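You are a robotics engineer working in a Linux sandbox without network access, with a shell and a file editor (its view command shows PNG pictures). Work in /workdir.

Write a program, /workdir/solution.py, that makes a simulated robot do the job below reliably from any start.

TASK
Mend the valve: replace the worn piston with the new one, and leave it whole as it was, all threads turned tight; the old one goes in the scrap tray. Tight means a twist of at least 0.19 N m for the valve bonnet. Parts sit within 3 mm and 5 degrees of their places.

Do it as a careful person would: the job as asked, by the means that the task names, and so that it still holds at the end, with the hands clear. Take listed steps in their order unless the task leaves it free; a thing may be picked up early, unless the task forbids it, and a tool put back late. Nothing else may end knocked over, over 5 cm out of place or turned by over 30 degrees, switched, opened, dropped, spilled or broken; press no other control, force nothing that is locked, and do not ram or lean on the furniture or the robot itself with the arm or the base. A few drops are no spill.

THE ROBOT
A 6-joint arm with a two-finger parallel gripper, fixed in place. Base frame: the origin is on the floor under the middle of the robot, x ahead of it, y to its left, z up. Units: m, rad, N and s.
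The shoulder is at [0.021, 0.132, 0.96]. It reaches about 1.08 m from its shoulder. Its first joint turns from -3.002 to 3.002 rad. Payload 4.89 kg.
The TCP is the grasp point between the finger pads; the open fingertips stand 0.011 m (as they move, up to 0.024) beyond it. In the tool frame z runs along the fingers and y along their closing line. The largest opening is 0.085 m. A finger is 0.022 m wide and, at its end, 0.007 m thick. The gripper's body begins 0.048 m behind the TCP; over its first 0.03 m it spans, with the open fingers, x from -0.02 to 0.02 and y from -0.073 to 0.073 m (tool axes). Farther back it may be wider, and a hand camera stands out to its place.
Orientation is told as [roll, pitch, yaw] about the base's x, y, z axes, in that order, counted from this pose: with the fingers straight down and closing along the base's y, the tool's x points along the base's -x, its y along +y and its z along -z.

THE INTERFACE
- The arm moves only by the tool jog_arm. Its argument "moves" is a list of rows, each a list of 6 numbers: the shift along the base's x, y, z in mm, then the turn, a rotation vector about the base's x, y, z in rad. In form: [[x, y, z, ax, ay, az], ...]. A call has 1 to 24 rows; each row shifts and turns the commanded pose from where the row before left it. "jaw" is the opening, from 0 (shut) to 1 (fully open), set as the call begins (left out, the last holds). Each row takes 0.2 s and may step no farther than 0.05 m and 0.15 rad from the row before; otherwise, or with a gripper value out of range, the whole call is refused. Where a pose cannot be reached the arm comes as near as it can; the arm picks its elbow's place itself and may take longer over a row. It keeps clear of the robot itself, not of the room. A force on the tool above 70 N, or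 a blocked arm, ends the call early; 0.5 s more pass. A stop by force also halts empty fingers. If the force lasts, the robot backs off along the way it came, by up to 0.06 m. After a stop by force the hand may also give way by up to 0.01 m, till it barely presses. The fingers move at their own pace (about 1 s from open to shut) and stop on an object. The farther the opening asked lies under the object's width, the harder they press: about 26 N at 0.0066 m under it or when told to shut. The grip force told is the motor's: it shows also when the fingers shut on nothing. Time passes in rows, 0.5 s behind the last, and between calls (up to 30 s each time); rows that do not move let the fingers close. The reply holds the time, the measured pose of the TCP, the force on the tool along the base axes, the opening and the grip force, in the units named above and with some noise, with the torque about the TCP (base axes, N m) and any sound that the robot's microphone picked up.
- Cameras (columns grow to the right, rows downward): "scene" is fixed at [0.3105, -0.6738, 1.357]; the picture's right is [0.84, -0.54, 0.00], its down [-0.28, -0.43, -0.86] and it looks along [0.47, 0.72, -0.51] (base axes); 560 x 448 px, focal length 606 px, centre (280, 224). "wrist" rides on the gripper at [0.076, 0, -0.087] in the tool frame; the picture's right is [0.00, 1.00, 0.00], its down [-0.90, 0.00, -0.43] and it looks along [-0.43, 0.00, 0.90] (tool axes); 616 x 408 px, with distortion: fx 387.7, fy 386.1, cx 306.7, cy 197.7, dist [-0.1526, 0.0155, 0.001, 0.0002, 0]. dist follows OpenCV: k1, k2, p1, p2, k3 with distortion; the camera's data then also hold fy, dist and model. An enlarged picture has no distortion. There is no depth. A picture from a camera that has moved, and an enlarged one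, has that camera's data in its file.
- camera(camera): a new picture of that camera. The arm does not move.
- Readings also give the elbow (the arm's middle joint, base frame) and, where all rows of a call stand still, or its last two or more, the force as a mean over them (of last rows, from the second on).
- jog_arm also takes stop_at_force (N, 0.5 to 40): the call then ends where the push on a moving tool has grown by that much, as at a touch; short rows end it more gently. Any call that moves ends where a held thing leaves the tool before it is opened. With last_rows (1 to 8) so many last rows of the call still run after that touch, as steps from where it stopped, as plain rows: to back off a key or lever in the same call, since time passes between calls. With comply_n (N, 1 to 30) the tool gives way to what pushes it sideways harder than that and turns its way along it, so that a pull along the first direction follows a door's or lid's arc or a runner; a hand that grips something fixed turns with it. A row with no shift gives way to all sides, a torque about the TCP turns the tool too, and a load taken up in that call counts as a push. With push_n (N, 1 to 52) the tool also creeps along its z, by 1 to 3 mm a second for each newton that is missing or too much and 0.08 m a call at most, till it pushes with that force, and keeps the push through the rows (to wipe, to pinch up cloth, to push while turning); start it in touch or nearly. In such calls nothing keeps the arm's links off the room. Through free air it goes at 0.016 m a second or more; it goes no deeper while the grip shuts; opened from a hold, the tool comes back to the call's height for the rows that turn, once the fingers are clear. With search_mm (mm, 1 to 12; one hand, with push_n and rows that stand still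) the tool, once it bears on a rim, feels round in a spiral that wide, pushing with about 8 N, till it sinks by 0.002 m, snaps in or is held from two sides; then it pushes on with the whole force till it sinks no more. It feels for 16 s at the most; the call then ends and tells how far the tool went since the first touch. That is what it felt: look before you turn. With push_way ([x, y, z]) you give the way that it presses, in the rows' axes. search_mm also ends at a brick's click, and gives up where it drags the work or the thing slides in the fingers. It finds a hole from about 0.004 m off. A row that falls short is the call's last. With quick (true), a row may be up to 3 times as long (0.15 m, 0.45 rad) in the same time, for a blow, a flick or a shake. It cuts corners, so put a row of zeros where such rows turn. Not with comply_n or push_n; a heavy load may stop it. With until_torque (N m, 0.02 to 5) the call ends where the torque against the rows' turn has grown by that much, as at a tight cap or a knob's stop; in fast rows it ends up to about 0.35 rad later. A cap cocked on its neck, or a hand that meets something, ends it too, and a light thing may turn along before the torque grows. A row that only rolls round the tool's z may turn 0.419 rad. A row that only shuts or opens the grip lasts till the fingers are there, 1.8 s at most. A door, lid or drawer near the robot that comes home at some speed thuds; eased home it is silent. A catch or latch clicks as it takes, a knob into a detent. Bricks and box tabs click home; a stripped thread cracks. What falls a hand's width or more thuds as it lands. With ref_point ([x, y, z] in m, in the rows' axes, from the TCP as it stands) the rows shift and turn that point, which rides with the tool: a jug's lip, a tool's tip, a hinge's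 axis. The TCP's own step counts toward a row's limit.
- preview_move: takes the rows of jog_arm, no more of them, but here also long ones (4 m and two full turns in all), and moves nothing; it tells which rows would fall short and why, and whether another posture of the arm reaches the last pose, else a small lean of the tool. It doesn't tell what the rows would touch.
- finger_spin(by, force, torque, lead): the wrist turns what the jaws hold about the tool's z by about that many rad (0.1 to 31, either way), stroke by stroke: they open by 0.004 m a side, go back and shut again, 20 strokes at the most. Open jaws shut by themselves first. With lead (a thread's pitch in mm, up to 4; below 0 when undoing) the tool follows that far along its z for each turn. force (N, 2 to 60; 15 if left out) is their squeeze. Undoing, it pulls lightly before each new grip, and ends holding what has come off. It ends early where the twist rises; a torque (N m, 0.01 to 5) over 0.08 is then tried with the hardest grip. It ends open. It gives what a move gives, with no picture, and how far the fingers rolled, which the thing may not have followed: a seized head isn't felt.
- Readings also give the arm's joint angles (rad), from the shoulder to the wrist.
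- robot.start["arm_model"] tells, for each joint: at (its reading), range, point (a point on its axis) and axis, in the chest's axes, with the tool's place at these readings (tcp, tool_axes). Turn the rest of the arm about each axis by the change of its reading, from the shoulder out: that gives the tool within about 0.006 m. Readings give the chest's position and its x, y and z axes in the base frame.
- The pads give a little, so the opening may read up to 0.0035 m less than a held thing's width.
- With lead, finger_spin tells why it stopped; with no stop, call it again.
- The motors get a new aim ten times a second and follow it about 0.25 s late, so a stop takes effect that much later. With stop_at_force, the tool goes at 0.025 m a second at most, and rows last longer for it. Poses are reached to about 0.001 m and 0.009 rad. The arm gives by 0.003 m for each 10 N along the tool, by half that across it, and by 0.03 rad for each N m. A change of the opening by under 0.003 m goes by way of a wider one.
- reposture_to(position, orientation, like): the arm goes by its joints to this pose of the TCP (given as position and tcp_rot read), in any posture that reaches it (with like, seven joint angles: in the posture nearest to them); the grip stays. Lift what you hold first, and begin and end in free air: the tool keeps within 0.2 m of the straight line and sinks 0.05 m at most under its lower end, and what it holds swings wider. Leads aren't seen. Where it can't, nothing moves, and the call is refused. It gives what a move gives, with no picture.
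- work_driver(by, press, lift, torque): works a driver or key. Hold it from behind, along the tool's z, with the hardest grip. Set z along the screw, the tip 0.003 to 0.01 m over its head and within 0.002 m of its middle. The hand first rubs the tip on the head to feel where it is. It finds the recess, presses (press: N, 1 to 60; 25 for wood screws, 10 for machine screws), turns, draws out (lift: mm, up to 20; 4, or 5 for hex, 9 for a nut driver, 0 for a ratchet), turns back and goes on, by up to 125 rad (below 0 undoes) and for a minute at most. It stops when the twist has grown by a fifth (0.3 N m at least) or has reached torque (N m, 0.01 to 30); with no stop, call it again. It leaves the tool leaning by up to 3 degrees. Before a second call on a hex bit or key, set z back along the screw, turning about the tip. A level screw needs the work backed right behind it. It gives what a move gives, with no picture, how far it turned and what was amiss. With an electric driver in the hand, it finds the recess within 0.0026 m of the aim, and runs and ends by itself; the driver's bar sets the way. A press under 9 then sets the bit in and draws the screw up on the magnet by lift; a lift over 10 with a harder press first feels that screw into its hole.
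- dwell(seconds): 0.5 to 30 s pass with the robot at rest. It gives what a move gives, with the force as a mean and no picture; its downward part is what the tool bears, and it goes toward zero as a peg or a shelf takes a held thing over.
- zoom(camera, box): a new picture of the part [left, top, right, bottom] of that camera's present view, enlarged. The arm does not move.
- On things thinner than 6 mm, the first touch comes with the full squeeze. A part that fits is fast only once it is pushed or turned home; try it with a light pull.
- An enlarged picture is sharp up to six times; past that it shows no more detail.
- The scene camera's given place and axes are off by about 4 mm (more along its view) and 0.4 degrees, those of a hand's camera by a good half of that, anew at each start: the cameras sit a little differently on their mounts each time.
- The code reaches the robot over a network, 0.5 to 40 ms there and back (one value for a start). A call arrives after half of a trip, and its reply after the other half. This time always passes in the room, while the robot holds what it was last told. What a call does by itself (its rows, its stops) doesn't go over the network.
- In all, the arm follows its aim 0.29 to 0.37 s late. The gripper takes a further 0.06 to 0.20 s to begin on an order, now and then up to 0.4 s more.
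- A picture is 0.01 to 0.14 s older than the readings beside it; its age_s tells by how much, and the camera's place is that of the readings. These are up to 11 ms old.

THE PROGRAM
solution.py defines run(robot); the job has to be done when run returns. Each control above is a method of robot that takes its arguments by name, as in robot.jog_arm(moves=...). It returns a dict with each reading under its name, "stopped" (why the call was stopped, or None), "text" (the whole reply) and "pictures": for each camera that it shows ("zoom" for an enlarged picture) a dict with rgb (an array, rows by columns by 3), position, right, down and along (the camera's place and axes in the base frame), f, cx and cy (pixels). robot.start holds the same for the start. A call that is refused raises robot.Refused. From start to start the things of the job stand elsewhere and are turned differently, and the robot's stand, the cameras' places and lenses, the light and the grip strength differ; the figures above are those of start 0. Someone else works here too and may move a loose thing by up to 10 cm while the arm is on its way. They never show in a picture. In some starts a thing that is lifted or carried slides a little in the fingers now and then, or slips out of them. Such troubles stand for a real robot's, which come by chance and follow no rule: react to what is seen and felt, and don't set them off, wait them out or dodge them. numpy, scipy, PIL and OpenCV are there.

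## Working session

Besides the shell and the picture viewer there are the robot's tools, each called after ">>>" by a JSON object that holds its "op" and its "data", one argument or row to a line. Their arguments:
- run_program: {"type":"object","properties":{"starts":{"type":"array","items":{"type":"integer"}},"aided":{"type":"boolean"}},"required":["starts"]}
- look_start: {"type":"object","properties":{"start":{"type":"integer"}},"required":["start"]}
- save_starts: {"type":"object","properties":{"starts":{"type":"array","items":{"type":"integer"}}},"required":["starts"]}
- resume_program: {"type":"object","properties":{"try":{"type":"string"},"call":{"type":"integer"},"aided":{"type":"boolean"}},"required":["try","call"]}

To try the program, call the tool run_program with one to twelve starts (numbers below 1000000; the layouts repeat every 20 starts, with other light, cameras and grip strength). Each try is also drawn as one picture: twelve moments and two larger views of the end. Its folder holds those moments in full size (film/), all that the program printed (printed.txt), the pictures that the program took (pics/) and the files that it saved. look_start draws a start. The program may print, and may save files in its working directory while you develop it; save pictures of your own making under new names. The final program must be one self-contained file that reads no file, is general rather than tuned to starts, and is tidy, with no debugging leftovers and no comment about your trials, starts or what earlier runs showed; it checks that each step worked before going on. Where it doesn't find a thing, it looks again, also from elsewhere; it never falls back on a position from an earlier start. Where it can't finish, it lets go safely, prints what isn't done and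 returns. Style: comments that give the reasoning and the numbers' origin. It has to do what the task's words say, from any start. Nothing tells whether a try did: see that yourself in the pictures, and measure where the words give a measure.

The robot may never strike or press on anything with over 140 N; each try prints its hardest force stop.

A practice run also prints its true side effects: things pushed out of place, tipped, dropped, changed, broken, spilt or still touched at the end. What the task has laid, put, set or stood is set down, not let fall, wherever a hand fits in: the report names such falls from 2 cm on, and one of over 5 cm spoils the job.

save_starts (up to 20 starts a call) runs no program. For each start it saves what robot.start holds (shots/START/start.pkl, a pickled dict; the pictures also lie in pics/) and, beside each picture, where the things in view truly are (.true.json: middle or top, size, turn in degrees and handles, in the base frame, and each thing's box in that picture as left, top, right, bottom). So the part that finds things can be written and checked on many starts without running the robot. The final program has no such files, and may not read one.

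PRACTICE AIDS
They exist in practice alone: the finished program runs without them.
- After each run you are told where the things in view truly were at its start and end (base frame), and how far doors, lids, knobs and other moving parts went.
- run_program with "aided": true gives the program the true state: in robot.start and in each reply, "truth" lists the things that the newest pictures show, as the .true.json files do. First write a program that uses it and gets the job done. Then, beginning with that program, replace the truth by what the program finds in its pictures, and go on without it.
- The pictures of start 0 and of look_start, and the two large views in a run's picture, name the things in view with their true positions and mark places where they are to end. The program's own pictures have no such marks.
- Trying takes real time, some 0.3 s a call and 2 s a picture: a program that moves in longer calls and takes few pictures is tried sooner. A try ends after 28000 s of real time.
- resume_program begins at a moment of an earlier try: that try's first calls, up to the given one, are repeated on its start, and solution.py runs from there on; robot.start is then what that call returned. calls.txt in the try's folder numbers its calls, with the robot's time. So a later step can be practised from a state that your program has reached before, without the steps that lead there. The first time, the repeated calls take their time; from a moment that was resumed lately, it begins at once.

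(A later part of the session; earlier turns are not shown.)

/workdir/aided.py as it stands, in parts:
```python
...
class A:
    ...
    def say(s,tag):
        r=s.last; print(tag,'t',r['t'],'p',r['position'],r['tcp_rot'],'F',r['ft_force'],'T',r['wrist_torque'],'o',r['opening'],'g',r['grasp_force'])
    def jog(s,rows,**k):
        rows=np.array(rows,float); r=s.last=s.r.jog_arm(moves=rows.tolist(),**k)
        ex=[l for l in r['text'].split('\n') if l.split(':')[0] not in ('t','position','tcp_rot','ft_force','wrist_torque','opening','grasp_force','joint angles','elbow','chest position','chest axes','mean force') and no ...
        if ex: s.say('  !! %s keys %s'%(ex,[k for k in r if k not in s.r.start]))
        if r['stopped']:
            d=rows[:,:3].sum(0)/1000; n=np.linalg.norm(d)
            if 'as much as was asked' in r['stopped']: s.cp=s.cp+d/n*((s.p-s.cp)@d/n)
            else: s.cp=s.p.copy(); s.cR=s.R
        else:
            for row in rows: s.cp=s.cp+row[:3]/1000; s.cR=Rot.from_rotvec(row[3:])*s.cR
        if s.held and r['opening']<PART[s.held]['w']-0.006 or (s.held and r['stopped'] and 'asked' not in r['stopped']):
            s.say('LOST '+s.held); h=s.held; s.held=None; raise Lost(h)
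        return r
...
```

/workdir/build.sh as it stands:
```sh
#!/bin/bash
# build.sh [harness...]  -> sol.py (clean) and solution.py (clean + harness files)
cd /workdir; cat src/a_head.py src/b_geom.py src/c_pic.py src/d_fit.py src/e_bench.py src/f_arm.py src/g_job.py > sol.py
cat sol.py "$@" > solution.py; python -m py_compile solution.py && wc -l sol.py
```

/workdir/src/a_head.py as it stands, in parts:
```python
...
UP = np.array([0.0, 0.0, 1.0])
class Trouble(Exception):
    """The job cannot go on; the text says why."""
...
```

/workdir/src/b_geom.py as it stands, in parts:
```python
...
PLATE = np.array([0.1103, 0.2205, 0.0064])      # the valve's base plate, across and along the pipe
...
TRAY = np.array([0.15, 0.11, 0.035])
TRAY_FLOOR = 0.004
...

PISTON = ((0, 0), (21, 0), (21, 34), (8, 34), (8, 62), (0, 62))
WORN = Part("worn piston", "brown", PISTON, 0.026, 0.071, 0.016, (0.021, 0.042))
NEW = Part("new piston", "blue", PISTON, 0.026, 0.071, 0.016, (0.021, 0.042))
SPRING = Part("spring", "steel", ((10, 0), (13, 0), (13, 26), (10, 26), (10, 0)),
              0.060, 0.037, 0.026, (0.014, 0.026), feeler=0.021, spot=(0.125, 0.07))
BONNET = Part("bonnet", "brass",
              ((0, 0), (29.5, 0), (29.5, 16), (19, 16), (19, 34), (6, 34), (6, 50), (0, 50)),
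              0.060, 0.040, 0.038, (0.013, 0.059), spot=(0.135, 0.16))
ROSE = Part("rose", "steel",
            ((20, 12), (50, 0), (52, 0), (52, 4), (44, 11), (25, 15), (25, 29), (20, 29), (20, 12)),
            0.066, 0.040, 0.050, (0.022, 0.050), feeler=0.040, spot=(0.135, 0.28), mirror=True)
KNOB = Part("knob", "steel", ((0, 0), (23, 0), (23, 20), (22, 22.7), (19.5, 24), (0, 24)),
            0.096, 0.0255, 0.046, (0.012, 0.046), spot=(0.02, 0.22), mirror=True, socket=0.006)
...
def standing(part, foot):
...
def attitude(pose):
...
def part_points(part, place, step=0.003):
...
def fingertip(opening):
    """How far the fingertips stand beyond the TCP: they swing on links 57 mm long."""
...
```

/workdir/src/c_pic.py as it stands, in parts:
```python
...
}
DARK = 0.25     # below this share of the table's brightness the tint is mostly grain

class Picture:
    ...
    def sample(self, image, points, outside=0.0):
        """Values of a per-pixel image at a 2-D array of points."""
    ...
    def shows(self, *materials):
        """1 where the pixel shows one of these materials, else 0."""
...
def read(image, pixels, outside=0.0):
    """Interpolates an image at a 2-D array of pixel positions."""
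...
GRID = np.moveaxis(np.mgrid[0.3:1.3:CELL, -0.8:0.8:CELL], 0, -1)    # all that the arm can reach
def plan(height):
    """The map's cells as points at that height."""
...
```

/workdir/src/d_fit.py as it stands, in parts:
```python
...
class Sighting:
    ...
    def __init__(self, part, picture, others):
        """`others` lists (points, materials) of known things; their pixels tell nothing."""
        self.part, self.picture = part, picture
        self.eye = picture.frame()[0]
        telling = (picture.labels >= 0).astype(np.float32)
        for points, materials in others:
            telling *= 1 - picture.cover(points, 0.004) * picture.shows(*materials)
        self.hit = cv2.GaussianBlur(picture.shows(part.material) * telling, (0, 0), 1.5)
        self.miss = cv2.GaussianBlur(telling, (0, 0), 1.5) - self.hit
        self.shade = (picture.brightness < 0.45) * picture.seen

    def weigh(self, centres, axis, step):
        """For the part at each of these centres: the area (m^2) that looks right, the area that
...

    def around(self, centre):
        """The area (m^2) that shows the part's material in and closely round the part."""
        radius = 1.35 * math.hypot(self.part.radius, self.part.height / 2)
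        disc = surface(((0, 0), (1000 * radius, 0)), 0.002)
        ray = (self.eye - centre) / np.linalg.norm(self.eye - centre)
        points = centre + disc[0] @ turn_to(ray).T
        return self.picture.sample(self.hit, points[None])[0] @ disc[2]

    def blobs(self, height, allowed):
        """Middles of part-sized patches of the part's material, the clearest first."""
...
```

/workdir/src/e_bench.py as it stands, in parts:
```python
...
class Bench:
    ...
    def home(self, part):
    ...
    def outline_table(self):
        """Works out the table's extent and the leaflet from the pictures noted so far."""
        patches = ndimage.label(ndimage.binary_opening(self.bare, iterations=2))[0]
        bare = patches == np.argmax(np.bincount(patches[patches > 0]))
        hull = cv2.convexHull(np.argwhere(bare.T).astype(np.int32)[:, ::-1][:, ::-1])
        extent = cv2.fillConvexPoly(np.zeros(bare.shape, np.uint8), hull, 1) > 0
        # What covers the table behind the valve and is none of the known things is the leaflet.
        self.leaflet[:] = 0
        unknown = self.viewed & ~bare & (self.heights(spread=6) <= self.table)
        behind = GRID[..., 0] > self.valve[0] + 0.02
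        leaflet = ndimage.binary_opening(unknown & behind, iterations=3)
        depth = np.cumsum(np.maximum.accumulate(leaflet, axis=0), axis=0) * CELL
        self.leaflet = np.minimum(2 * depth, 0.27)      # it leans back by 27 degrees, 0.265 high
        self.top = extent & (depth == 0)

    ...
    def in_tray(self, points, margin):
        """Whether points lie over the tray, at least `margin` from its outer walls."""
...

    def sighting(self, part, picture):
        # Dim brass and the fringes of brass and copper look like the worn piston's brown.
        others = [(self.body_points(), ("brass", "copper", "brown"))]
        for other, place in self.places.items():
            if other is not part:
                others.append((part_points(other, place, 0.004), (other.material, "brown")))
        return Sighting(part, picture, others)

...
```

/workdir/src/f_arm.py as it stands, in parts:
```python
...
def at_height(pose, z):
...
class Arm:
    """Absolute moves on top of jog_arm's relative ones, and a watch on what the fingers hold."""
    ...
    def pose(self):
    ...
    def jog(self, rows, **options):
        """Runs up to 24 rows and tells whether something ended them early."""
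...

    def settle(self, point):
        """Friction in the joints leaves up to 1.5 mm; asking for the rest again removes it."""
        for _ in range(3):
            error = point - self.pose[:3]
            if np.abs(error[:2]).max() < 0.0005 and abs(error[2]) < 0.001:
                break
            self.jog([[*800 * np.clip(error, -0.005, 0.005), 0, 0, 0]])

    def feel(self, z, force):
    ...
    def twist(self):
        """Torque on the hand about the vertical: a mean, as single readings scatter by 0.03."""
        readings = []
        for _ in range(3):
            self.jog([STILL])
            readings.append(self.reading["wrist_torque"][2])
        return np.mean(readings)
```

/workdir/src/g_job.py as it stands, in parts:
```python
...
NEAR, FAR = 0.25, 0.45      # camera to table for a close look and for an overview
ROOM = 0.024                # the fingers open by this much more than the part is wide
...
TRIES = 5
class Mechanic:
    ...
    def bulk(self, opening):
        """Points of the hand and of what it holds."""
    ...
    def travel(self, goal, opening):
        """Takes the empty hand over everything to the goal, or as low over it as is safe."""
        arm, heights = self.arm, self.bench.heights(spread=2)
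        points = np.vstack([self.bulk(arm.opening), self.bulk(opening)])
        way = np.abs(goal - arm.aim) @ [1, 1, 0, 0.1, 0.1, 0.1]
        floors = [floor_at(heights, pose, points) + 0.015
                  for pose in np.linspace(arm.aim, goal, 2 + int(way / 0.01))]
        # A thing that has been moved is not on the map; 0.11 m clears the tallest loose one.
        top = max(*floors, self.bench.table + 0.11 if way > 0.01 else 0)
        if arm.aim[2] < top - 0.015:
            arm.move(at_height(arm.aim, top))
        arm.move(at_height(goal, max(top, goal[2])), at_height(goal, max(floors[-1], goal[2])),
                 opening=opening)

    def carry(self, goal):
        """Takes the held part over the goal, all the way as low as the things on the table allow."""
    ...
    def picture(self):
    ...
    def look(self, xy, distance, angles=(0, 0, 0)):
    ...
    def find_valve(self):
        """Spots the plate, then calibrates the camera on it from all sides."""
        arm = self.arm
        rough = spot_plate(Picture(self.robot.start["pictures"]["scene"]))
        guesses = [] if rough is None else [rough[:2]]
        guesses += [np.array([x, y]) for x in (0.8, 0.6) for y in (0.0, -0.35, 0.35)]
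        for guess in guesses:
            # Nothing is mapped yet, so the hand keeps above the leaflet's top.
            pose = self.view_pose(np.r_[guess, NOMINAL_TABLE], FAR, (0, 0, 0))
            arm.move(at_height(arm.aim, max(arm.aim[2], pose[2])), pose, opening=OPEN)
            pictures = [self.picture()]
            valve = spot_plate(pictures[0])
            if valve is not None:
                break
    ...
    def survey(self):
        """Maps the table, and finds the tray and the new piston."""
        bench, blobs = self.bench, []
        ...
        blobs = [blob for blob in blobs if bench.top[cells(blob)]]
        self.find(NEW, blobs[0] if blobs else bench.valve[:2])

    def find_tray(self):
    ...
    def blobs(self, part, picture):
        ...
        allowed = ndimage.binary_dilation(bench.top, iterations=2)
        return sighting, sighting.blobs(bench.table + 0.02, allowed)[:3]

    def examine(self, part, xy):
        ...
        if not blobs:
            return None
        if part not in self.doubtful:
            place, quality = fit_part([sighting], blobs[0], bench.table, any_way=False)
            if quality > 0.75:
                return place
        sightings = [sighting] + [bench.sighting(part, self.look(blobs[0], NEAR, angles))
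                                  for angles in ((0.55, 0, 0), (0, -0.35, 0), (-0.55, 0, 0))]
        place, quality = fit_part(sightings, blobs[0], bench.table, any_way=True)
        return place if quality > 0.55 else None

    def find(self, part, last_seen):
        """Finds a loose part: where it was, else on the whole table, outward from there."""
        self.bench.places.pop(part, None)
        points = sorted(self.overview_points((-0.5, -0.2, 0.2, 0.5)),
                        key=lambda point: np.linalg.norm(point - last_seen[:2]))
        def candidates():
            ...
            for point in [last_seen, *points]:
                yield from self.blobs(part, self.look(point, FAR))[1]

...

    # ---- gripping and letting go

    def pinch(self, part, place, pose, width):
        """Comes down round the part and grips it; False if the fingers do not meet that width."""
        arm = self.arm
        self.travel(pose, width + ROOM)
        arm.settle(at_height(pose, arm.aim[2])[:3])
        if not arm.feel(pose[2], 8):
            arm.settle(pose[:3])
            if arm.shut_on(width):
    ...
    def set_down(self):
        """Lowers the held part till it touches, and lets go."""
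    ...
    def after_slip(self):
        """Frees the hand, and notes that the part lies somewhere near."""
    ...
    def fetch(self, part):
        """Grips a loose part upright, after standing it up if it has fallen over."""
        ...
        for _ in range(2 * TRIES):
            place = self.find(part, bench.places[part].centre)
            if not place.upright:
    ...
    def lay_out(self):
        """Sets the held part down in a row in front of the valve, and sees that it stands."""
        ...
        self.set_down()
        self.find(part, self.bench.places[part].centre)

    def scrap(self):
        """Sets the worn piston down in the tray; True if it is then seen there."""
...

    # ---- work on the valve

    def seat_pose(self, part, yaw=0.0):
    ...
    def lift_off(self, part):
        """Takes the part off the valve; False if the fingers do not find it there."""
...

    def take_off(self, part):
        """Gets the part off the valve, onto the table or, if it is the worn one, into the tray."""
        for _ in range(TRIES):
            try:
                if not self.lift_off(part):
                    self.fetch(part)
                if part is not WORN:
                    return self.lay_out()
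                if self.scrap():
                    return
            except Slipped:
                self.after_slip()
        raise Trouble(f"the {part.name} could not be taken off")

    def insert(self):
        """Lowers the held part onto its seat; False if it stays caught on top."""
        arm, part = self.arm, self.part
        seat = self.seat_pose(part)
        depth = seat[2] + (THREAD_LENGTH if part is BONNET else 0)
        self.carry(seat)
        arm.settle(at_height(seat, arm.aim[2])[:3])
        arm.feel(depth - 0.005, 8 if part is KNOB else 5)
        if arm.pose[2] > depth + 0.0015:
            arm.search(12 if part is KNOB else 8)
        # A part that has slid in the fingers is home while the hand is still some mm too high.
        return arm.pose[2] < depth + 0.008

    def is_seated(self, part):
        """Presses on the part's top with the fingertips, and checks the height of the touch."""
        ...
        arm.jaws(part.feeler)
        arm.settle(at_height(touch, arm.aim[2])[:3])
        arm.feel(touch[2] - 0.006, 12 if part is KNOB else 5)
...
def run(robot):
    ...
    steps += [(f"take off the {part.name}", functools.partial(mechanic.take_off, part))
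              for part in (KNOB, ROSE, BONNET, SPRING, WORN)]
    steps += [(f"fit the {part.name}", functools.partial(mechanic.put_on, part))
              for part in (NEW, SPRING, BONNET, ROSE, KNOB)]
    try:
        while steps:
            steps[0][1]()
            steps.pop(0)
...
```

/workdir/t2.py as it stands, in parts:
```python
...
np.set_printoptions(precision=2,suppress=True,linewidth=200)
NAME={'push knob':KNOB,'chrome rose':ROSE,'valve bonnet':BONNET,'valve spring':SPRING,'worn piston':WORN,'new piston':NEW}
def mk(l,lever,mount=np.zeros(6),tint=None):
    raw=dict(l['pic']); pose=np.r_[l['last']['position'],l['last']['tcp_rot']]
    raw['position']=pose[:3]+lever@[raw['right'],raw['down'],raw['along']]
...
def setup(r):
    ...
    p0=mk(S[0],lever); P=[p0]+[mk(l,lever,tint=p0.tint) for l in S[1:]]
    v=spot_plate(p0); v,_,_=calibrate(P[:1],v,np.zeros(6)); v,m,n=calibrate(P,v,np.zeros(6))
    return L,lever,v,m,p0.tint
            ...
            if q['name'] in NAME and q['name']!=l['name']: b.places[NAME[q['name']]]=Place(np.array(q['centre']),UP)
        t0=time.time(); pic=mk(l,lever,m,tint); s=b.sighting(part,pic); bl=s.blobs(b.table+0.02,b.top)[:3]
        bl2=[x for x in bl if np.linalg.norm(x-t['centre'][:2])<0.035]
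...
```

View /workdir/v/a.png

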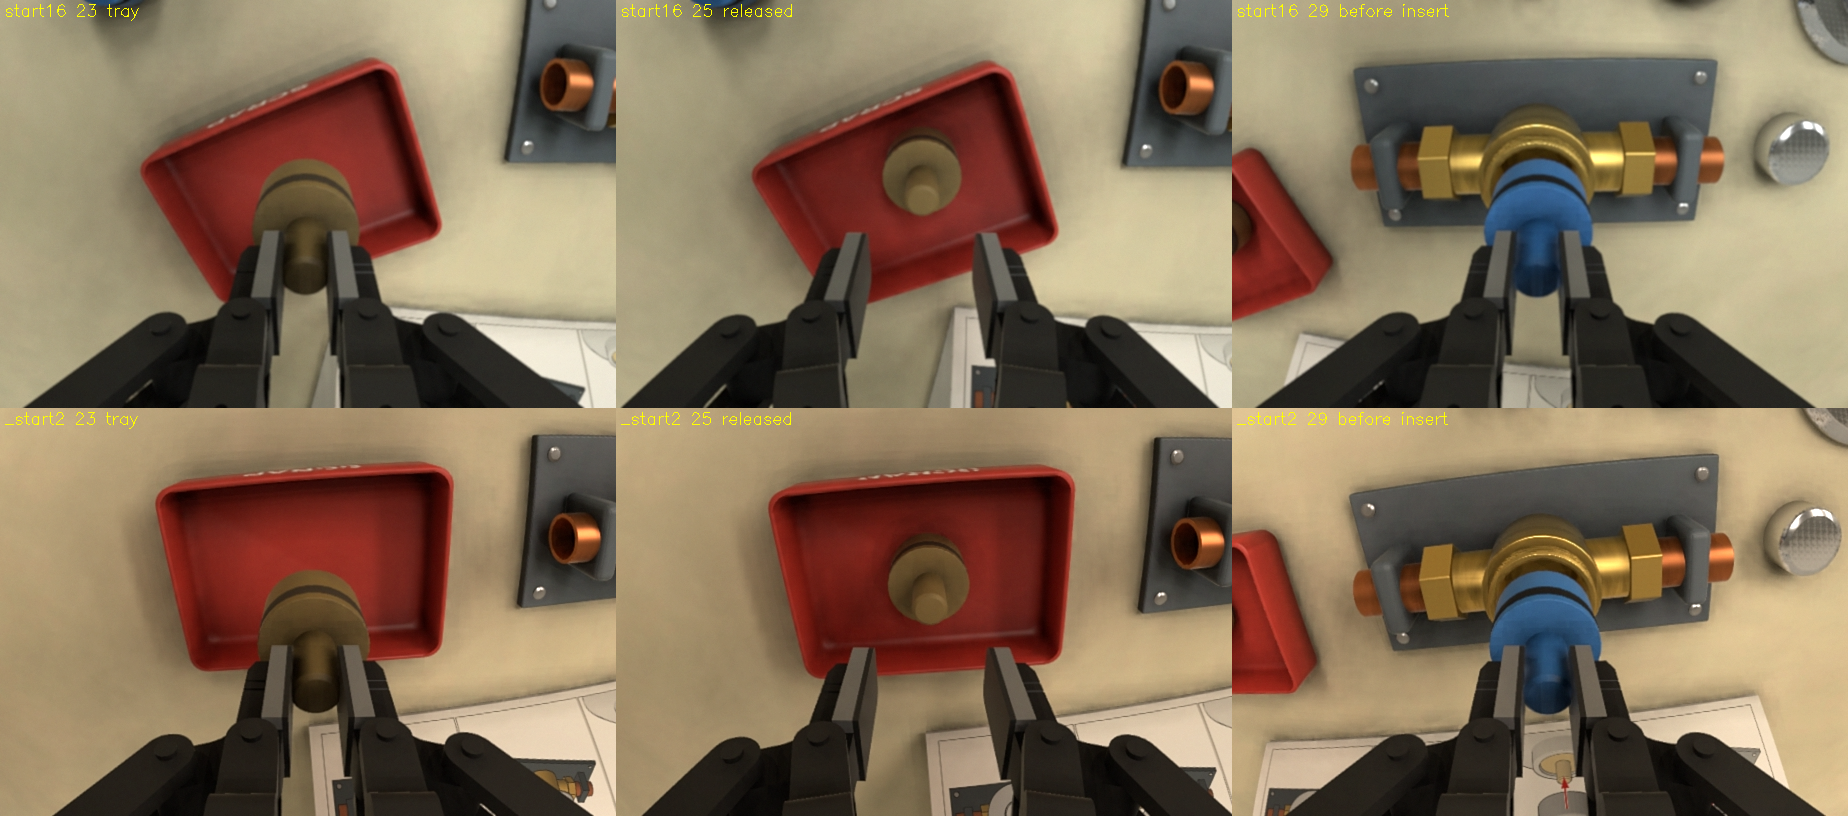

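```bash
cd /workdir; python - <<'EOF'
import re
p='src/c_pic.py'; s=open(p).read()
s=s.replace('''DARK = 0.25 ''','''# Shade, reflections and blurred edges push a material toward these tints.
KINDRED = {"blue": ("plate", "steel"), "steel": ("plate",), "brass": ("brown",),
           "brown": ("brass", "copper")}
DARK = 0.25 ''')
open(p,'w').write(s)
p='src/d_fit.py'; s=open(p).read()
s=s.replace('''        telling = (picture.labels >= 0).astype(np.float32)
''','''        telling = (picture.labels >= 0) - picture.shows(*KINDRED[part.material])
''')
open(p,'w').write(s)
p='src/b_geom.py'; s=open(p).read()
s=s.replace("PISTON = ((0, 0), (21, 0), (21, 34)","PISTON = ((0, 0), (18, 0), (21, 4), (21, 34)")
open(p,'w').write(s)
EOF
./build.sh; sed -i 's/b.top)\[:3\]/b.top)/' t2.py
(python t2.py 0 2 > v/o0.txt 2>&1 &) ; python t2.py 1 2 > v/o1.txt 2>&1; sleep 5; cat v/o0.txt v/o1.txt | grep -v runs | sort -k1,1n
```

```text
1252 sol.py
   27 new piston blob [ 2. -1.] 1 fit [-0.06 -0.11  0.63] q 0.89 t 0.3
   27 new piston blob [ 3. -2.] 1 fit [0.3  0.05 0.5 ] q 0.90 t 0.4
   27 new piston blob [ 4. -2.] 1 fit [ 0.09 -0.5   0.52] q 0.89 t 0.4
   27 new piston blob [ 5. -0.] 1 fit [ 0.42 -0.47  0.8 ] q 0.89 t 1.7
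   27 new piston blob [ 6. -2.] 1 fit [ 0.86 -0.18  0.69] q 0.89 t 0.4
   27 new piston blob [2. 0.] 1 fit [ 0.64 -0.42  0.36] q 0.89 t 0.3
   27 new piston blob [2. 2.] 1 fit [0.68 0.53 0.49] q 0.89 t 0.5
   27 new piston blob [3. 2.] 1 fit [-0.32 -0.3   0.47] q 0.90 t 0.6
   27 new piston blob [4. 1.] 1 fit [ 0.84 -0.56  0.5 ] q 0.90 t 0.4
   27 new piston blob [5. 3.] 1 fit [0.56 0.55 0.52] q 0.89 t 0.3
   27 new piston blob [6. 2.] 1 fit [ 0.59 -0.06  0.21] q 0.89 t 0.6
   27 new piston blob [6. 3.] 1 fit [0.87 0.17 0.6 ] q 0.89 t 0.4
   31 spring blob [ 3. -1.] 1 fit [0.1 0.3 0.8] q 0.70 t 0.4
   31 spring blob [ 4. -1.] 1 fit [0.73 0.48 0.52] q 0.74 t 0.3
   31 spring blob [ 5. -0.] 1 fit [0.56 0.47 0.63] q 0.74 t 0.4
   31 spring blob [ 5. -0.] 2 fit [0.33 0.31 0.52] q 0.72 t 0.3
   31 spring blob [ 5. -0.] 7 fit [ 0.88 -0.69  0.5 ] q 0.70 t 0.3
   31 spring blob [ 6. -0.] 1 fit [0.95 0.15 0.5 ] q 0.76 t 0.4
   31 spring blob [5. 0.] 1 fit [0.12 0.49 0.21] q 0.72 t 0.6
   31 spring blob [6. 1.] 1 fit [ 0.51 -0.12  0.36] q 0.75 t 0.6
   35 bonnet blob [-0. -0.] 1 fit [ 0.09 -0.44  0.5 ] q 0.91 t 0.4
   35 bonnet blob [-1. -0.] 1 fit [ 0.96 -0.82  0.5 ] q 0.90 t 0.5
   35 bonnet blob [-1. -0.] 1 fit [-0.42  0.27  0.52] q 0.91 t 0.4
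   35 bonnet blob [-1. -1.] 1 fit [ 0.9  -0.62  0.63] q 0.90 t 0.4
   35 bonnet blob [-1. -2.] 1 fit [ 0.85 -0.39  0.8 ] q 0.91 t 0.5
   35 bonnet blob [-2. -1.] 1 fit [ 0.39 -0.19  0.52] q 0.90 t 0.4
   35 bonnet blob [-4.  1.] 1 fit [0.35 0.19 0.36] q 0.90 t 0.7
   35 bonnet blob [-5. -1.] 1 fit [ 0.35 -1.08  0.21] q 0.91 t 0.4
   39 rose blob [-10.   1.] 1 fit [ 0.49 -0.06  1.13] q 0.84 t 0.6
   39 rose blob [-10.   1.] 1 fit [ 1.08 -0.74  1.  ] q 0.83 t 0.6
   39 rose blob [-10.   5.] 1 fit [ 0.33 -0.14  1.02] q 0.84 t 0.4
   39 rose blob [-11.  -0.] 1 fit [0.27 0.36 1.02] q 0.83 t 0.8
   39 rose blob [-14.  -0.] 1 fit [1.07 0.27 0.71] q 0.84 t 0.5
   43 knob blob [ 0. -0.] 2 fit [-1.05  0.43  0.52] q 0.83 t 0.3
   43 knob blob [ 0. -0.] 3 fit [-1.27 -0.3   0.21] q 0.83 t 0.3
   43 knob blob [0. 0.] 2 fit [-0.65 -0.79  0.5 ] q 0.82 t 0.4
   43 knob blob [0. 0.] 2 fit [-1.93  0.33  0.52] q 0.83 t 0.3
```

```bash
cd /workdir; grep -l finger_spin runs/*/calls.txt; grep -h -i -A3 "finger_spin\|rolled" runs/00*/printed.txt runs/00*/exp.txt runs/012*/exp.txt 2>/dev/null | cut -c1-330 | head -40; grep -h "^tight" runs/01[01]*/printed.txt | cut -c1-220
```

```text
runs/005_start0/calls.txt
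runs/006_start0/calls.txt
 t 116.2 p [0.7907, 0.1001, 0.8251] rot [-0.009, -0.004, 0.108] F [-0.1, -0.2, -0.3] T [-0.01, 0.02, 0.0] o 0.0736 g 0.1 j6 -0.152 stop None ['mean force: [0.29, -0.11, -0.03]', 'fingers rolled: -6.283', 'strokes: 4'] []
{'name': 'valve bonnet', 'centre': [0.79, 0.1, 0.828], 'size': [0.059, 0.059, 0.05], 'yaw': 76.0, 'tilt': 0, 'foot_top_z': [0.803, 0.853]}
 t 155.9 p [0.7901, 0.1003, 0.8271] rot [-0.021, -0.006, 0.1] F [-1.0, 0.1, 0.8] T [-0.04, 0.02, -0.04] o 0.0736 g 0.2 j6 -0.14 stop None ['mean force: [0.2, -0.05, -0.36]', 'fingers rolled: -6.283', 'strokes: 4'] []
{'name': 'valve bonnet', 'centre': [0.79, 0.1, 0.83], 'size': [0.059, 0.059, 0.05], 'yaw': 76.0, 'tilt': 0, 'foot_top_z': [0.805, 0.855]}
 t 197.4 p [0.7901, 0.1002, 0.8305] rot [-0.023, 0.0, 0.096] F [0.0, 0.1, 0.5] T [0.02, 0.04, 0.0] o 0.0736 g 0.0 j6 -0.136 stop None ['mean force: [-0.01, 0.01, -0.08]', 'fingers rolled: -6.283', 'strokes: 4'] []
{'name': 'valve bonnet', 'centre': [0.79, 0.1, 0.831], 'size': [0.059, 0.059, 0.05], 'yaw': 76.0, 'tilt': 0, 'foot_top_z': [0.806, 0.856]}
--
 t 237.4 p [0.7899, 0.1001, 0.8342] rot [0.026, 0.005, 0.084] F [-0.1, 1.2, 0.4] T [-0.01, 0.0, 0.0] o 0.0736 g 0.0 j6 -0.138 stop None ['mean force: [-0.06, -0.09, -0.26]', 'fingers rolled: -6.283', 'strokes: 4'] []
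{'name': 'valve bonnet', 'centre': [0.79, 0.1, 0.831], 'size': [0.059, 0.059, 0.05], 'yaw': 75.0, 'tilt': 0, 'foot_top_z': [0.806, 0.856]}
 t 288.5 p [0.791, 0.099, 0.8384] rot [0.038, 0.002, 0.112] F [1.3, -0.3, -0.1] T [-0.03, 0.04, -0.02] o 0.0736 g 0.0 j6 -0.173 stop None ['mean force: [0.06, 0.09, -0.46]', 'fingers rolled: -6.283', 'strokes: 6'] []
{'name': 'valve bonnet', 'centre': [0.79, 0.1, 0.831], 'size': [0.059, 0.059, 0.05], 'yaw': 40.0, 'tilt': 0, 'foot_top_z': [0.806, 0.856]}
 t 349.4 p [0.7891, 0.1016, 0.848] rot [-0.004, 0.028, -0.951] F [0.0, 0.0, 0.0] T [0.0, 0.02, -0.01] o 0.0736 g 0.2 j6 0.901 stop None ['mean force: [0.25, -0.09, 0.07]', 'fingers rolled: -6.266', 'strokes: 6'] []
{'name': 'valve bonnet', 'centre': [0.79, 0.1, 0.831], 'size': [0.059, 0.059, 0.05], 'yaw': -21.0, 'tilt': 0, 'foot_top_z': [0.806, 0.856]}
 t 399.7 p [0.7887, 0.0985, 0.8508] rot [0.016, 0.0, 0.621] F [-0.1, -0.3, 0.1] T [0.03, 0.0, 0.03] o 0.0577 g 0.0 j6 -0.675 stop it turns too hard, or the strokes slip, at about 0.72 N m ['mean force: [0.13, -0.1, 0.04]', 'fingers rolled: -3.508', 'strokes: 6', 'stopped: it turns too hard, or the strokes slip, at about 0.72 N m
{'name': 'valve bonnet', 'centre': [0.79, 0.1, 0.831], 'size': [0.059, 0.059, 0.05], 'yaw': -25.0, 'tilt': 0, 'foot_top_z': [0.806, 0.856]}
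 t 448.0 p [0.7893, 0.0992, 0.8521] rot [0.012, 0.002, 0.609] F [0.3, -0.1, 0.7] T [0.0, 0.03, 0.05] o 0.0577 g 0.0 j6 -0.66 stop it turns too hard, or the strokes slip, at about 0.73 N m ['mean force: [-0.12, 0.23, -0.02]', 'fingers rolled: -1.937', 'strokes: 6', 'stopped: it turns too hard, or the strokes slip, at about 0.73 N
{'name': 'valve bonnet', 'centre': [0.79, 0.1, 0.831], 'size': [0.059, 0.059, 0.05], 'yaw': -26.0, 'tilt': 0, 'foot_top_z': [0.806, 0.856]}
dz20 t 449.6 p [0.7895, 0.0993, 0.8728] rot [0.012, 0.002, 0.609] F [0.4, -0.3, -0.3] T [0.01, -0.01, -0.01] o 0.0577 g 0.1 j6 -0.66 stop None [] []
[{'name': 'new piston', 'centre': [0.694, -0.01, 0.771], 'size': [0.042, 0.042, 0.062], 'yaw': 69.0, 'tilt': 0, 'foot_top_z': [0.74, 0.802]}, {'name': 'chrome rose', 'centre': [0.724, 0.299, 0.754], 'size': [0.104, 0.104, 0.029], 'yaw': -90.0, 'tilt': 0, 'foot_top_z': [0.74, 0.769]}, {'name': 'valve bonnet', 'centre': [0.79, 0.1
tight t 231.3 p [0.79, -0.0998, 0.8417] [0.002, -0.002, -1.901] F [0.5, 0.3, 0.4] T [-0.01, 0.01, 0.34] o 0.0371 g 25.6
tight t 232.2 p [0.7901, -0.0996, 0.8416] [0.002, -0.003, -2.0] F [-0.2, 0.0, 0.8] T [0.0, 0.0, 0.4] o 0.0377 g 25.1
tight t 233.1 p [0.7902, -0.0996, 0.8416] [0.002, -0.004, -2.1] F [0.9, -0.2, 0.8] T [0.0, 0.03, 0.31] o 0.0381 g 25.5
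tight t 230.1 p [0.7401, -0.05, 0.8406] [0.0, -0.002, -1.827] F [-0.5, -0.8, -0.5] T [-0.05, -0.01, 0.2] o 0.0379 g 37.5
tight t 231.0 p [0.7401, -0.05, 0.8406] [0.0, -0.002, -1.927] F [0.5, -0.2, 0.0] T [-0.02, 0.0, 0.28] o 0.0379 g 37.4
tight t 231.9 p [0.7401, -0.05, 0.8405] [0.0, -0.002, -2.019] F [1.3, 0.3, -0.1] T [0.03, -0.01, 0.33] o 0.0379 g 38.1
tight t 224.3 p [0.8902, 0.0504, 0.8396] [0.002, 0.003, -1.794] F [-0.8, 0.3, 0.0] T [-0.01, 0.0, 0.33] o 0.0372 g 24.3
tight t 225.2 p [0.8903, 0.0505, 0.8395] [0.002, 0.004, -1.894] F [0.8, -0.4, -0.2] T [0.01, -0.01, 0.39] o 0.0377 g 25.1
tight t 226.1 p [0.8904, 0.0506, 0.8395] [0.001, 0.002, -1.998] F [0.5, 0.3, 0.4] T [0.02, 0.04, 0.27] o 0.038 g 25.2
tight t 228.8 p [0.8399, -0.051, 0.8402] [0.001, 0.0, -1.793] F [0.3, 0.3, 0.5] T [-0.03, 0.01, 0.34] o 0.0373 g 37.8
tight t 230.4 p [0.84, -0.0507, 0.8403] [0.0, 0.0, -1.885] F [-0.5, 0.6, 0.4] T [-0.01, 0.04, 0.65] o 0.0373 g 38.1
tight t 231.2 p [0.8397, -0.051, 0.8405] [0.0, -0.002, -1.992] F [0.9, 1.3, 0.0] T [0.01, -0.01, 0.5] o 0.0376 g 37.8
tight t 241.6 p [0.7398, -0.0509, 0.8406] [-0.002, -0.002, -1.824] F [-2.1, -3.2, 0.7] T [0.0, 0.01, 0.11] o 0.0378 g 40.9
tight t 242.5 p [0.7399, -0.05, 0.8407] [-0.002, -0.002, -1.923] F [-1.2, -0.4, 0.5] T [0.03, 0.05, 0.11] o 0.0378 g 40.4
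tight t 243.5 p [0.7401, -0.0498, 0.8407] [-0.002, -0.002, -2.026] F [-1.0, -0.2, -0.3] T [0.0, -0.01, 0.2] o 0.0371 g 40.7
```

```bash
cd /workdir; grep -h '!!' runs/01[01]*/printed.txt | sed 's/ keys.*//' | sed 's/[0-9.-]\+/N/g' | sort | uniq -c | sort -rn | cut -c1-420 | head; grep -h -B2 -A2 "^LOST" runs/01[01]*/printed.txt | cut -c1-260 | head -40
```

```text
     16   !! ['heard: pop']
      5   !! ['stopped in row N: the torque grew by the amount asked; the commanded pose is now the measured one']
      5   !! ['out of reach, approached as far as the arm can: row N (row N: joint N at its end (N is at the shoulder); short by N m and N rad)']
      4   !! ['heard: snap']
      3   !! ['heard: thud', 'stopped in row N: the held thing left the tool; the commanded pose is now the measured one']
   lifted valve bonnet foot-tcp [ 0.4  0.  -0.8] tilt 0 t 98.4
  !! ['heard: thud', 'stopped in row 9: the held thing left the tool; the commanded pose is now the measured one'] keys ["joints allow a turn about the tool's z of", 'heard', 'stopped in row 9'] t 100.8 p [0.7212, 0.0904, 0.8377] [0.004, -0.002, -0.004] F [0.5
LOST valve bonnet t 100.8 p [0.7212, 0.0904, 0.8377] [0.004, -0.002, -0.004] F [0.5, 0.2, -0.3] T [0.01, 0.11, 0.01] o 0.0001 g 24.3
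LOST valve bonnet
  MOVED lost0 {'name': 'valve bonnet', 'centre': [0.84, 0.0, 0.863], 'size': [0.059, 0.059, 0.05], 'yaw': -22.0, 'tilt': 0, 'foot_top_z': [0.838, 0.888]} {'name': 'valve bonnet', 'centre': [0.758, 0.125, 0.76], 'size': [0.059, 0.059, 0.05], 'yaw': 89.0, 'tilt'
[{'name': 'valve bonnet', 'centre': [0.758, 0.123, 0.76], 'size': [0.059, 0.059, 0.05], 'yaw': 89.0, 'tilt': 122, 'foot_top_z': [0.712, 0.808]}]
--
   before insert new piston foot-tcp [ 0.4  0.  -0.1] tilt 1 t 148.8
insert 0.0398 t 150.6 p [0.6897, 0.001, 0.8768] [0.002, 0.002, 0.002] F [-0.4, -0.9, 0.5] T [-0.03, 0.03, 0.0] o 0.0157 g 30.1
LOST jam
[]
--
  !! ['heard: pop'] keys ["joints allow a turn about the tool's z of", 'heard'] t 22.8 p [0.7908, 0.0504, 0.8727] [-0.005, 0.001, 0.002] F [-2.1, -1.5, -0.9] T [-0.03, 0.09, 0.02] o 0.0459 g 30.0
  !! ['heard: thud', 'stopped in row 9: the held thing left the tool; the commanded pose is now the measured one'] keys ["joints allow a turn about the tool's z of", 'heard', 'stopped in row 9'] t 26.1 p [0.7918, 0.2205, 0.8195] [-0.002, 0.005, 0.002] F [0.7, 
LOST push knob t 26.1 p [0.7918, 0.2205, 0.8195] [-0.002, 0.005, 0.002] F [0.7, 0.6, -0.3] T [-0.02, 0.05, -0.05] o 0.0 g 24.3
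LOST push knob
  MOVED lost0 {'name': 'push knob', 'centre': [0.79, 0.05, 0.848], 'size': [0.046, 0.046, 0.024], 'yaw': -90.0, 'tilt': 0, 'foot_top_z': [0.836, 0.86]} {'name': 'push knob', 'centre': [0.765, 0.38, 0.754], 'size': [0.046, 0.046, 0.024], 'yaw': 115.0, 'tilt': 3
[{'name': 'push knob', 'centre': [0.765, 0.381, 0.752], 'size': [0.046, 0.046, 0.024], 'yaw': 116.0, 'tilt': 0, 'foot_top_z': [0.74, 0.763]}]
--
   before insert new piston foot-tcp [ 0.9  0.5 -0.2] tilt 0 t 166.1
insert 0.0402 t 167.8 p [0.7399, 0.0999, 0.8772] [-0.002, 0.002, 0.0] F [-1.0, -0.3, 0.3] T [-0.05, 0.04, -0.03] o 0.0157 g 29.1
LOST jam
[]
--
   before insert valve bonnet foot-tcp [0.2 0.  0.1] tilt 0 t 191.5
insert 0.0036 t 194.1 p [0.7417, -0.0502, 0.8496] [0.002, 0.0, -0.056] F [0.2, -0.6, -1.6] T [0.0, -0.04, 0.01] o 0.0378 g 41.0
LOST jam
[]
--
   before insert new piston foot-tcp [-0.2 -0.1  0.6] tilt 0 t 156.2
insert 0.0390 t 158.1 p [0.7409, 0.0504, 0.876] [0.0, 0.005, -0.003] F [-0.5, -0.9, -0.2] T [-0.02, 0.04, 0.0] o 0.0152 g 34.0
LOST jam
[]
--
  !! ['heard: pop'] keys ["joints allow a turn about the tool's z of", 'heard'] t 25.1 p [0.7903, 0.0497, 0.8739] [0.0, 0.0, 0.002] F [-0.3, -0.9, -0.4] T [0.03, 0.01, 0.0] o 0.046 g 41.7
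  !! ['heard: thud', 'stopped in row 9: the held thing left the tool; the commanded pose is now the measured one'] keys ["joints allow a turn about the tool's z of", 'heard', 'stopped in row 9'] t 28.5 p [0.789, 0.2208, 0.8122] [-0.002, -0.002, 0.004] F [0.6, 
LOST push knob t 28.5 p [0.789, 0.2208, 0.8122] [-0.002, -0.002, 0.004] F [0.6, -0.7, -0.5] T [0.0, 0.04, -0.03] o 0.0 g 29.5
LOST push knob
  MOVED lost0 {'name': 'push knob', 'centre': [0.79, 0.05, 0.848], 'size': [0.046, 0.046, 0.024], 'yaw': -90.0, 'tilt': 0, 'foot_top_z': [0.836, 0.86]} {'name': 'push knob', 'centre': [0.714, 0.302, 0.764], 'size': [0.046, 0.046, 0.024], 'yaw': -113.0, 'tilt':
  MOVED lost1 {'name': 'push knob', 'centre': [0.714, 0.302, 0.764], 'size': [0.046, 0.046, 0.024], 'yaw': -113.0, 'tilt': 113, 'foot_top_z': [0.735, 0.794]} {'name': 'push knob', 'centre': [0.678, 0.309, 0.752], 'size': [0.046, 0.046, 0.024], 'yaw': -107.0, '
```

```bash
cd /workdir; python - <<'EOF'
def sub(p,a,b,n=1):
    s=open(p).read(); assert s.count(a)>=1,(p,a); open(p,'w').write(s.replace(a,b) if n==0 else s.replace(a,b,n))
sub('src/b_geom.py','((0, 0), (23, 0), (23, 20), (22, 22.7), (19.5, 24), (0, 24))','((0, 0), (23, 0), (23, 18), (22, 21.5), (19, 24), (0, 24))')
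# bench
sub('src/e_bench.py','''        hull = cv2.convexHull(np.argwhere(bare.T).astype(np.int32)[:, ::-1][:, ::-1])
''','''        hull = cv2.convexHull(cv2.findNonZero(bare.astype(np.uint8)))
''')
sub('src/e_bench.py','''    def sighting(self, part, picture):''','''    def ground(self, xy):
        """Height of what a loose part stands on there: the tray's floor, the plate or the table."""
        turn = Rotation.from_rotvec(self.valve[3] * UP).as_matrix()[:2, :2]
        if (np.abs((xy[:2] - self.valve[:2]) @ turn) < PLATE[:2] / 2).all():
            return self.table + PLATE[2]
        return self.table + TRAY_FLOOR * (self.tray is not None and self.in_tray(xy, 0.0))

    def on_valve(self, part):
        return np.linalg.norm(self.places[part].centre[:2] - self.valve[:2]) < 0.05

    def sighting(self, part, picture):''')
# arm
sub('src/f_arm.py','''    def settle(self, point):
        """Friction in the joints leaves up to 1.5 mm; asking for the rest again removes it."""
        for _ in range(3):
            error = point - self.pose[:3]
            if np.abs(error[:2]).max() < 0.0005 and abs(error[2]) < 0.001:
                break
            self.jog([[*800 * np.clip(error, -0.005, 0.005), 0, 0, 0]])
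''','''    def settle(self, pose):
        """Friction in the joints leaves up to 1.5 mm; asking for the rest again removes it."""
        for _ in range(3):
            shift = (pose - self.pose)[:3]
            turn = (attitude(pose) * attitude(self.pose).inv()).as_rotvec()
            if (np.abs(shift) < [0.0005, 0.0005, 0.001]).all() and np.abs(turn).max() < 0.008:
                break
            self.jog([0.8 * np.r_[np.clip(1000 * shift, -8, 8), np.clip(turn, -0.05, 0.05)]])
''')
g='src/g_job.py'
sub(g,'arm.settle(at_height(pose, arm.aim[2])[:3])','arm.settle(at_height(pose, arm.aim[2]))')
sub(g,'arm.settle(pose[:3])','arm.settle(pose)')
sub(g,'arm.settle(at_height(seat, arm.aim[2])[:3])','arm.settle(at_height(seat, arm.aim[2]))')
sub(g,'arm.settle(at_height(touch, arm.aim[2])[:3])','arm.settle(at_height(touch, arm.aim[2]))')
sub(g,'''        arm, heights = self.arm, self.bench.heights(spread=2)
        points = self.bulk(arm.opening)
        route =''','''        arm, heights = self.arm, self.bench.heights(spread=2)
        if self.part is WORN:       # it keeps above the tray's walls, in case the tray is moved
            heights = np.maximum(heights, self.bench.table + TRAY[2])
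        points = self.bulk(arm.opening)
        route =''')
sub(g,'''        return sighting, sighting.blobs(bench.table + 0.02, allowed)[:3]''','''        return sighting, sighting.blobs(bench.table + 0.02, allowed)''')
sub(g,'''        if part not in self.doubtful:
            place, quality = fit_part([sighting], blobs[0], bench.table, any_way=False)
            if quality > 0.75:
                return place
        sightings = [sighting] + [bench.sighting(part, self.look(blobs[0], NEAR, angles))
                                  for angles in ((0.55, 0, 0), (0, -0.35, 0), (-0.55, 0, 0))]
        place, quality = fit_part(sightings, blobs[0], bench.table, any_way=True)
        return place if quality > 0.55 else None

    def find(self, part, last_seen):
        """Finds a loose part: where it was, else on the whole table, outward from there."""
        self.bench.places.pop(part, None)
''','''        upright, quality = fit_part([sighting], blobs[0], bench.ground(blobs[0]), any_way=False)
        if part not in self.doubtful and quality > 0.65:    # standing parts reach 0.7 to 0.9
            return upright
        sightings = [sighting] + [bench.sighting(part, self.look(blobs[0], NEAR, angles))
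                                  for angles in ((0.55, 0, 0), (0, -0.35, 0), (-0.55, 0, 0))]
        place, quality = fit_part(sightings, blobs[0], bench.table, any_way=True)
        if quality < 0.55:
            return None
        if place.upright:
            self.doubtful.discard(part)
        return place

    def find(self, part):
        """Finds a loose part: where it was, else on the whole table, outward from there."""
        last_seen = self.bench.places.pop(part).centre
''')
sub(g,"yield from self.blobs(part, self.look(point, FAR))[1]","yield from self.blobs(part, self.look(point, FAR))[1][:3]")
sub(g,'''        self.find(NEW, blobs[0] if blobs else bench.valve[:2])
''','''        bench.places[NEW] = standing(NEW, np.r_[blobs[0] if blobs else point, bench.table])
        self.find(NEW)
''')
sub(g,'''    # ---- gripping and letting go
''','''    def check_table(self):
        """Sees that the loose parts are where the map has them, as others work here too."""
        bench, pictures = self.bench, []
        for part, place in list(bench.places.items()):
            if part is WORN or bench.on_valve(part):
                continue
            if not any(bench.sighting(part, picture).confirms(place) for picture in pictures):
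                pictures.append(self.look(place.centre, FAR))
                if not bench.sighting(part, pictures[-1]).confirms(place):
                    self.find(part)

    # ---- gripping and letting go
''')
sub('src/d_fit.py','''    def around(self, centre):''','''    def confirms(self, place):
        right, wrong, whole = self.weigh(place.centre[None], place.axis, 0.002)
        return right[0] > max(1.5 * wrong[0], 0.4 * whole)

    def around(self, centre):''')
sub(g,'''        self.travel(pose, width + ROOM)
        arm.settle''','''        # The fingers stop over the part and feel their way down from there.
        over = part_points(part, place)[:, 2].max() + fingertip(width + ROOM) + 0.01
        self.travel(at_height(pose, max(over, pose[2])), width + ROOM)
        arm.settle''')
sub(g,"place = self.find(part, bench.places[part].centre)","place = self.find(part)")
sub(g,"self.find(part, self.bench.places[part].centre)","self.find(part)")
s=open(g).read()
a=s.index('    def scrap(self):'); b=s.index('    # ---- work on the valve')
s=s[:a]+'''    def lay_in_tray(self):
        """Sets the held part down in the tray or, if that is no longer there, on the table."""
        bench = self.bench
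        # The place in the tray that is nearest to the robot, as the tray may be hard to reach.
        inside = GRID[bench.in_tray(GRID, self.part.radius + 0.024)]
        self.carry(np.r_[inside[np.argmin(np.linalg.norm(inside, axis=1))], 0, 0, 0, 0])
        picture = self.picture()
        table = picture.sample(picture.shows("table"), plan(bench.table + TRAY[2]))
        if table[bench.in_tray(GRID, 0.008)].mean() < 0.05:
            self.set_down()
        else:
            self.lay_out()

'''+s[b:]
a=s.index('    def take_off(self, part):'); b=s.index('    def insert(self):')
s=s[:a]+'''    def take_off(self, part):
        """Gets the part off the valve and onto the table."""
        for _ in range(TRIES):
            try:
                self.check_table()
                if not self.lift_off(part):
                    self.fetch(part)
                return self.lay_out()
            except Slipped:
                self.after_slip()
        raise Trouble(f"the {part.name} could not be taken off")

    def scrap(self):
        """Gets the worn piston into the tray, from the valve or wherever it is, and sees it there."""
        for _ in range(TRIES):
            try:
                self.check_table()
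                self.find_tray()
                if not self.lift_off(WORN):
                    if self.bench.in_tray(self.find(WORN).centre, 0.015):
                        return
                    self.fetch(WORN)
                self.lay_in_tray()
            except Slipped:
                self.after_slip()
        raise Trouble("the worn piston could not be put in the tray")

'''+s[b:]
open(g,'w').write(s)
sub(g,'''        arm = self.arm
        if not self.pinch(part, self.bench.home(part), self.seat_pose(part), part.width):
            return False
''','''        arm, bench = self.arm, self.bench
        if not (bench.on_valve(part)
                and self.pinch(part, bench.home(part), self.seat_pose(part), part.width)):
            return False
''')
sub(g,'''            try:
                self.fetch(part)
                if not self.insert():''','''            try:
                self.check_table()
                self.fetch(part)
                if not self.insert():''')
sub(g,'''              for part in (KNOB, ROSE, BONNET, SPRING, WORN)]
''','''              for part in (KNOB, ROSE, BONNET, SPRING)]
    steps += [("put the worn piston in the tray", mechanic.scrap)]
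''')
sub(g,'''    try:
        while steps:''','''    steps += [("check the tray", mechanic.scrap)]
    try:
        while steps:''')
EOF
cat > harness.py <<'EOF'


# ======================= practice harness (not part of the program) =======================
import time as _time, pickle as _pickle, traceback as _tb
np.set_printoptions(precision=4, suppress=True, linewidth=200)
_LOG = open("exp.txt", "w"); _DEPTH = [0]; _M = [None]; _PICS = []
_TRUE = {"knob": "push knob", "rose": "chrome rose", "bonnet": "valve bonnet", "spring": "valve spring",
         "worn piston": "worn piston", "new piston": "new piston"}
_KNOWN = {}
def _say(*a):
    print("  " * _DEPTH[0] + " ".join(str(x) for x in a), file=_LOG); _LOG.flush()
def _short(x):
    if isinstance(x, Part): return x.name
    if isinstance(x, Place): return f"P({x.centre} tilt {math.degrees(math.acos(np.clip(x.axis[2],-1,1))):.0f} head {math.degrees(math.atan2(x.axis[1],x.axis[0])):.0f})"
    if isinstance(x, np.ndarray): return str(x) if x.size < 8 else f"[{x.shape}]"
    if isinstance(x, float): return f"{x:.4f}"
    if isinstance(x, (tuple, list)): return "(" + ",".join(_short(y) for y in x[:6]) + ")"
    if isinstance(x, (Picture, Sighting)): return "pic"
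    return str(x)
def _state():
    a = _M[0].arm; r = a.reading
    return f"| t{r['t']} p{a.pose} o{r['opening']} F{r['ft_force']} Tz{r['wrist_torque'][2]}"
def _wrap(cls, name, enter=True):
    f = getattr(cls, name)
    def g(self, *a, **k):
        head = name + " " + " ".join(_short(x) for x in a) + "".join(f" {q}={_short(v)}" for q, v in k.items())
        if enter: _say(">", head)
        _DEPTH[0] += 1
        try: r = f(self, *a, **k)
        except Exception as e:
            _DEPTH[0] -= 1; _say("X", head if not enter else name, repr(e), _state()); raise
        _DEPTH[0] -= 1
        if r is not None or not enter: _say("<", head if not enter else name, "=", _short(r), _state())
        if name == "examine" and r is not None and _TRUE[a[0].name] in _KNOWN:
            t = _KNOWN[_TRUE[a[0].name]]
            _say("  TRUE", a[0].name, "err mm", np.round((r.centre - t["centre"]) * 1000, 1), "tilt", t["tilt"], "yaw", t["yaw"])
        return r
    setattr(cls, name, g)
for _n in "find_valve survey find examine pinch set_down after_slip fetch stand_up lay_out lay_in_tray unscrew screw_tight lift_off take_off scrap insert is_seated put_on withdraw".split(): _wrap(Mechanic, _n)
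for _n in "carry free_spot find_tray".split(): _wrap(Mechanic, _n, False)
for _n in "feel search shut_on twist".split(): _wrap(Arm, _n, False)
_jog = Arm.jog
def _jog2(self, rows, **o):
    try: return _jog(self, rows, **o)
    finally:
        r = self.reading
        ex = [l for l in r["text"].split("\n") if l.split(":")[0] not in ("t", "position", "tcp_rot", "ft_force", "wrist_torque", "opening", "grasp_force", "joint angles", "elbow", "chest position", "chest axes", "mean force") and not l.startswith("joints allow") and "as much as was asked" not in l]
        if ex: _say("!!", [e[:150] for e in ex], _state())
Arm.jog = _jog2
_fit = fit_part
def fit_part(s, near, table, any_way):
    r = _fit(s, near, table, any_way); _say("fit", s[0].part.name, len(s), "any" if any_way else "up", _short(r[0]), "q %.2f" % r[1]); return r
_cal = calibrate
def calibrate(p, v, m):
    r = _cal(p, v, m); _say("calibrate", len(p), r); return r
class _Robot:
    def __init__(s, r): s._r = r
    def __getattr__(s, k): return getattr(s._r, k)
    def camera(s, **k):
        r = s._r.camera(**k)
        for t in r.get("truth", []): _KNOWN[t["name"]] = t
        return r
_picture = Mechanic.picture
def _picture2(self):
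    p = _picture(self)
    _PICS.append(dict(raw={k: (cv2.imencode(".png", np.asarray(v))[1] if k == "rgb" else v) for k, v in p.raw.items()}, pose=self.arm.pose, opening=self.arm.opening, truth=dict(_KNOWN), mount=self.mount, tint=self.tint,
                      places=None if self.bench is None else {q.name: (v.centre, v.axis) for q, v in self.bench.places.items()}))
    _say("pic", len(_PICS) - 1, self.arm.pose); return p
Mechanic.picture = _picture2
_init = Mechanic.__init__
def _init2(self, robot):
    _M[0] = self; _init(self, robot)
Mechanic.__init__ = _init2
_run = run
def run(robot):
    t0 = _time.time()
    try: _run(_Robot(robot))
    except Exception:
        _say(_tb.format_exc()); print(_tb.format_exc()[-900:])
    finally:
        b = _M[0].bench
        _pickle.dump(dict(pics=_PICS, bench=None if b is None else {k: v for k, v in vars(b).items() if k != "places"}), open("log.pkl", "wb"))
        print("robot time", _M[0].arm.reading["t"], "real", round(_time.time() - t0), "pics", len(_PICS))
EOF
./build.sh harness.py; (python t2.py 0 2 > v/o0.txt 2>&1 &) ; python t2.py 1 2 > v/o1.txt 2>&1; sleep 3; cat v/o0.txt v/o1.txt | grep knob
```

```text
1300 sol.py
   43 knob blob [0. 0.] 2 fit [-0.86  0.39  0.52] q 0.78 t 0.5
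   43 knob blob [ 0. -0.] 3 fit [ 0.65 -0.22  0.21] q 0.78 t 0.3
   43 knob blob [ 0. -0.] 2 fit [0.42 0.59 0.52] q 0.78 t 0.3
   43 knob blob [0. 0.] 2 fit [ 0.27 -0.72  0.5 ] q 0.77 t 0.2
```

>>> {"op": "run_program", "data": {
  "starts": [0,17],
  "aided": true
}}

```text
start 0: the program ran to its end; ended at 496 s after 327 calls; force stops 0; side effects: none; picture: runs/013_start0/film.png
truly, at the start (base frame, m): new piston middle [0.694, -0.01, 0.771], turned 69.0 degrees; chrome rose middle [0.79, 0.1, 0.821], turned -90.0 degrees; push knob middle [0.79, 0.1, 0.848], turned -90.0 degrees; scrap top [0.782, -0.239, 0.744], turned -145.0 degrees
truly, at the end (base frame, m): chrome rose middle [0.789, 0.1, 0.821], turned -90.0 degrees; push knob middle [0.79, 0.1, 0.848], turned -90.0 degrees; worn piston middle [0.759, -0.247, 0.775], turned -90.0 degrees; scrap top [0.782, -0.239, 0.744], turned -145.0 degrees; scrap tray middle [0.782, -0.239, 0.757], turned -145.0 degrees; valve leaflet middle [1.036, 0.092, 0.873], turned -89.0 degrees
The valve is mended.
robot time 495.6 real 528 pics 38

start 17: the program ran to its end; ended at 68 s after 70 calls; force stops 0; side effects: none; picture: runs/013_start17/film.png
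truly, at the start (base frame, m): new piston middle [0.889, 0.105, 0.771], turned -87.0 degrees; chrome rose middle [0.79, 0.05, 0.821], turned -90.0 degrees; push knob middle [0.79, 0.05, 0.848], turned -90.0 degrees; scrap top [0.752, -0.238, 0.744], turned -73.0 degrees
truly, at the end (base frame, m): new piston middle [0.889, 0.105, 0.771], turned -87.0 degrees; chrome rose middle [0.79, 0.05, 0.821], turned -90.0 degrees; push knob middle [0.79, 0.05, 0.848], turned -90.0 degrees; scrap top [0.752, -0.238, 0.744], turned -73.0 degrees
Stopped: the new piston is not to be seen.  Not done: survey the table, take off the knob, take off the rose, take off the bonnet, take off the spring, put the worn piston in the tray, fit the new piston, fit the spring, fit the bonnet, fit the rose, fit the knob, check the tray.
robot time 68.2 real 84 pics 22
```

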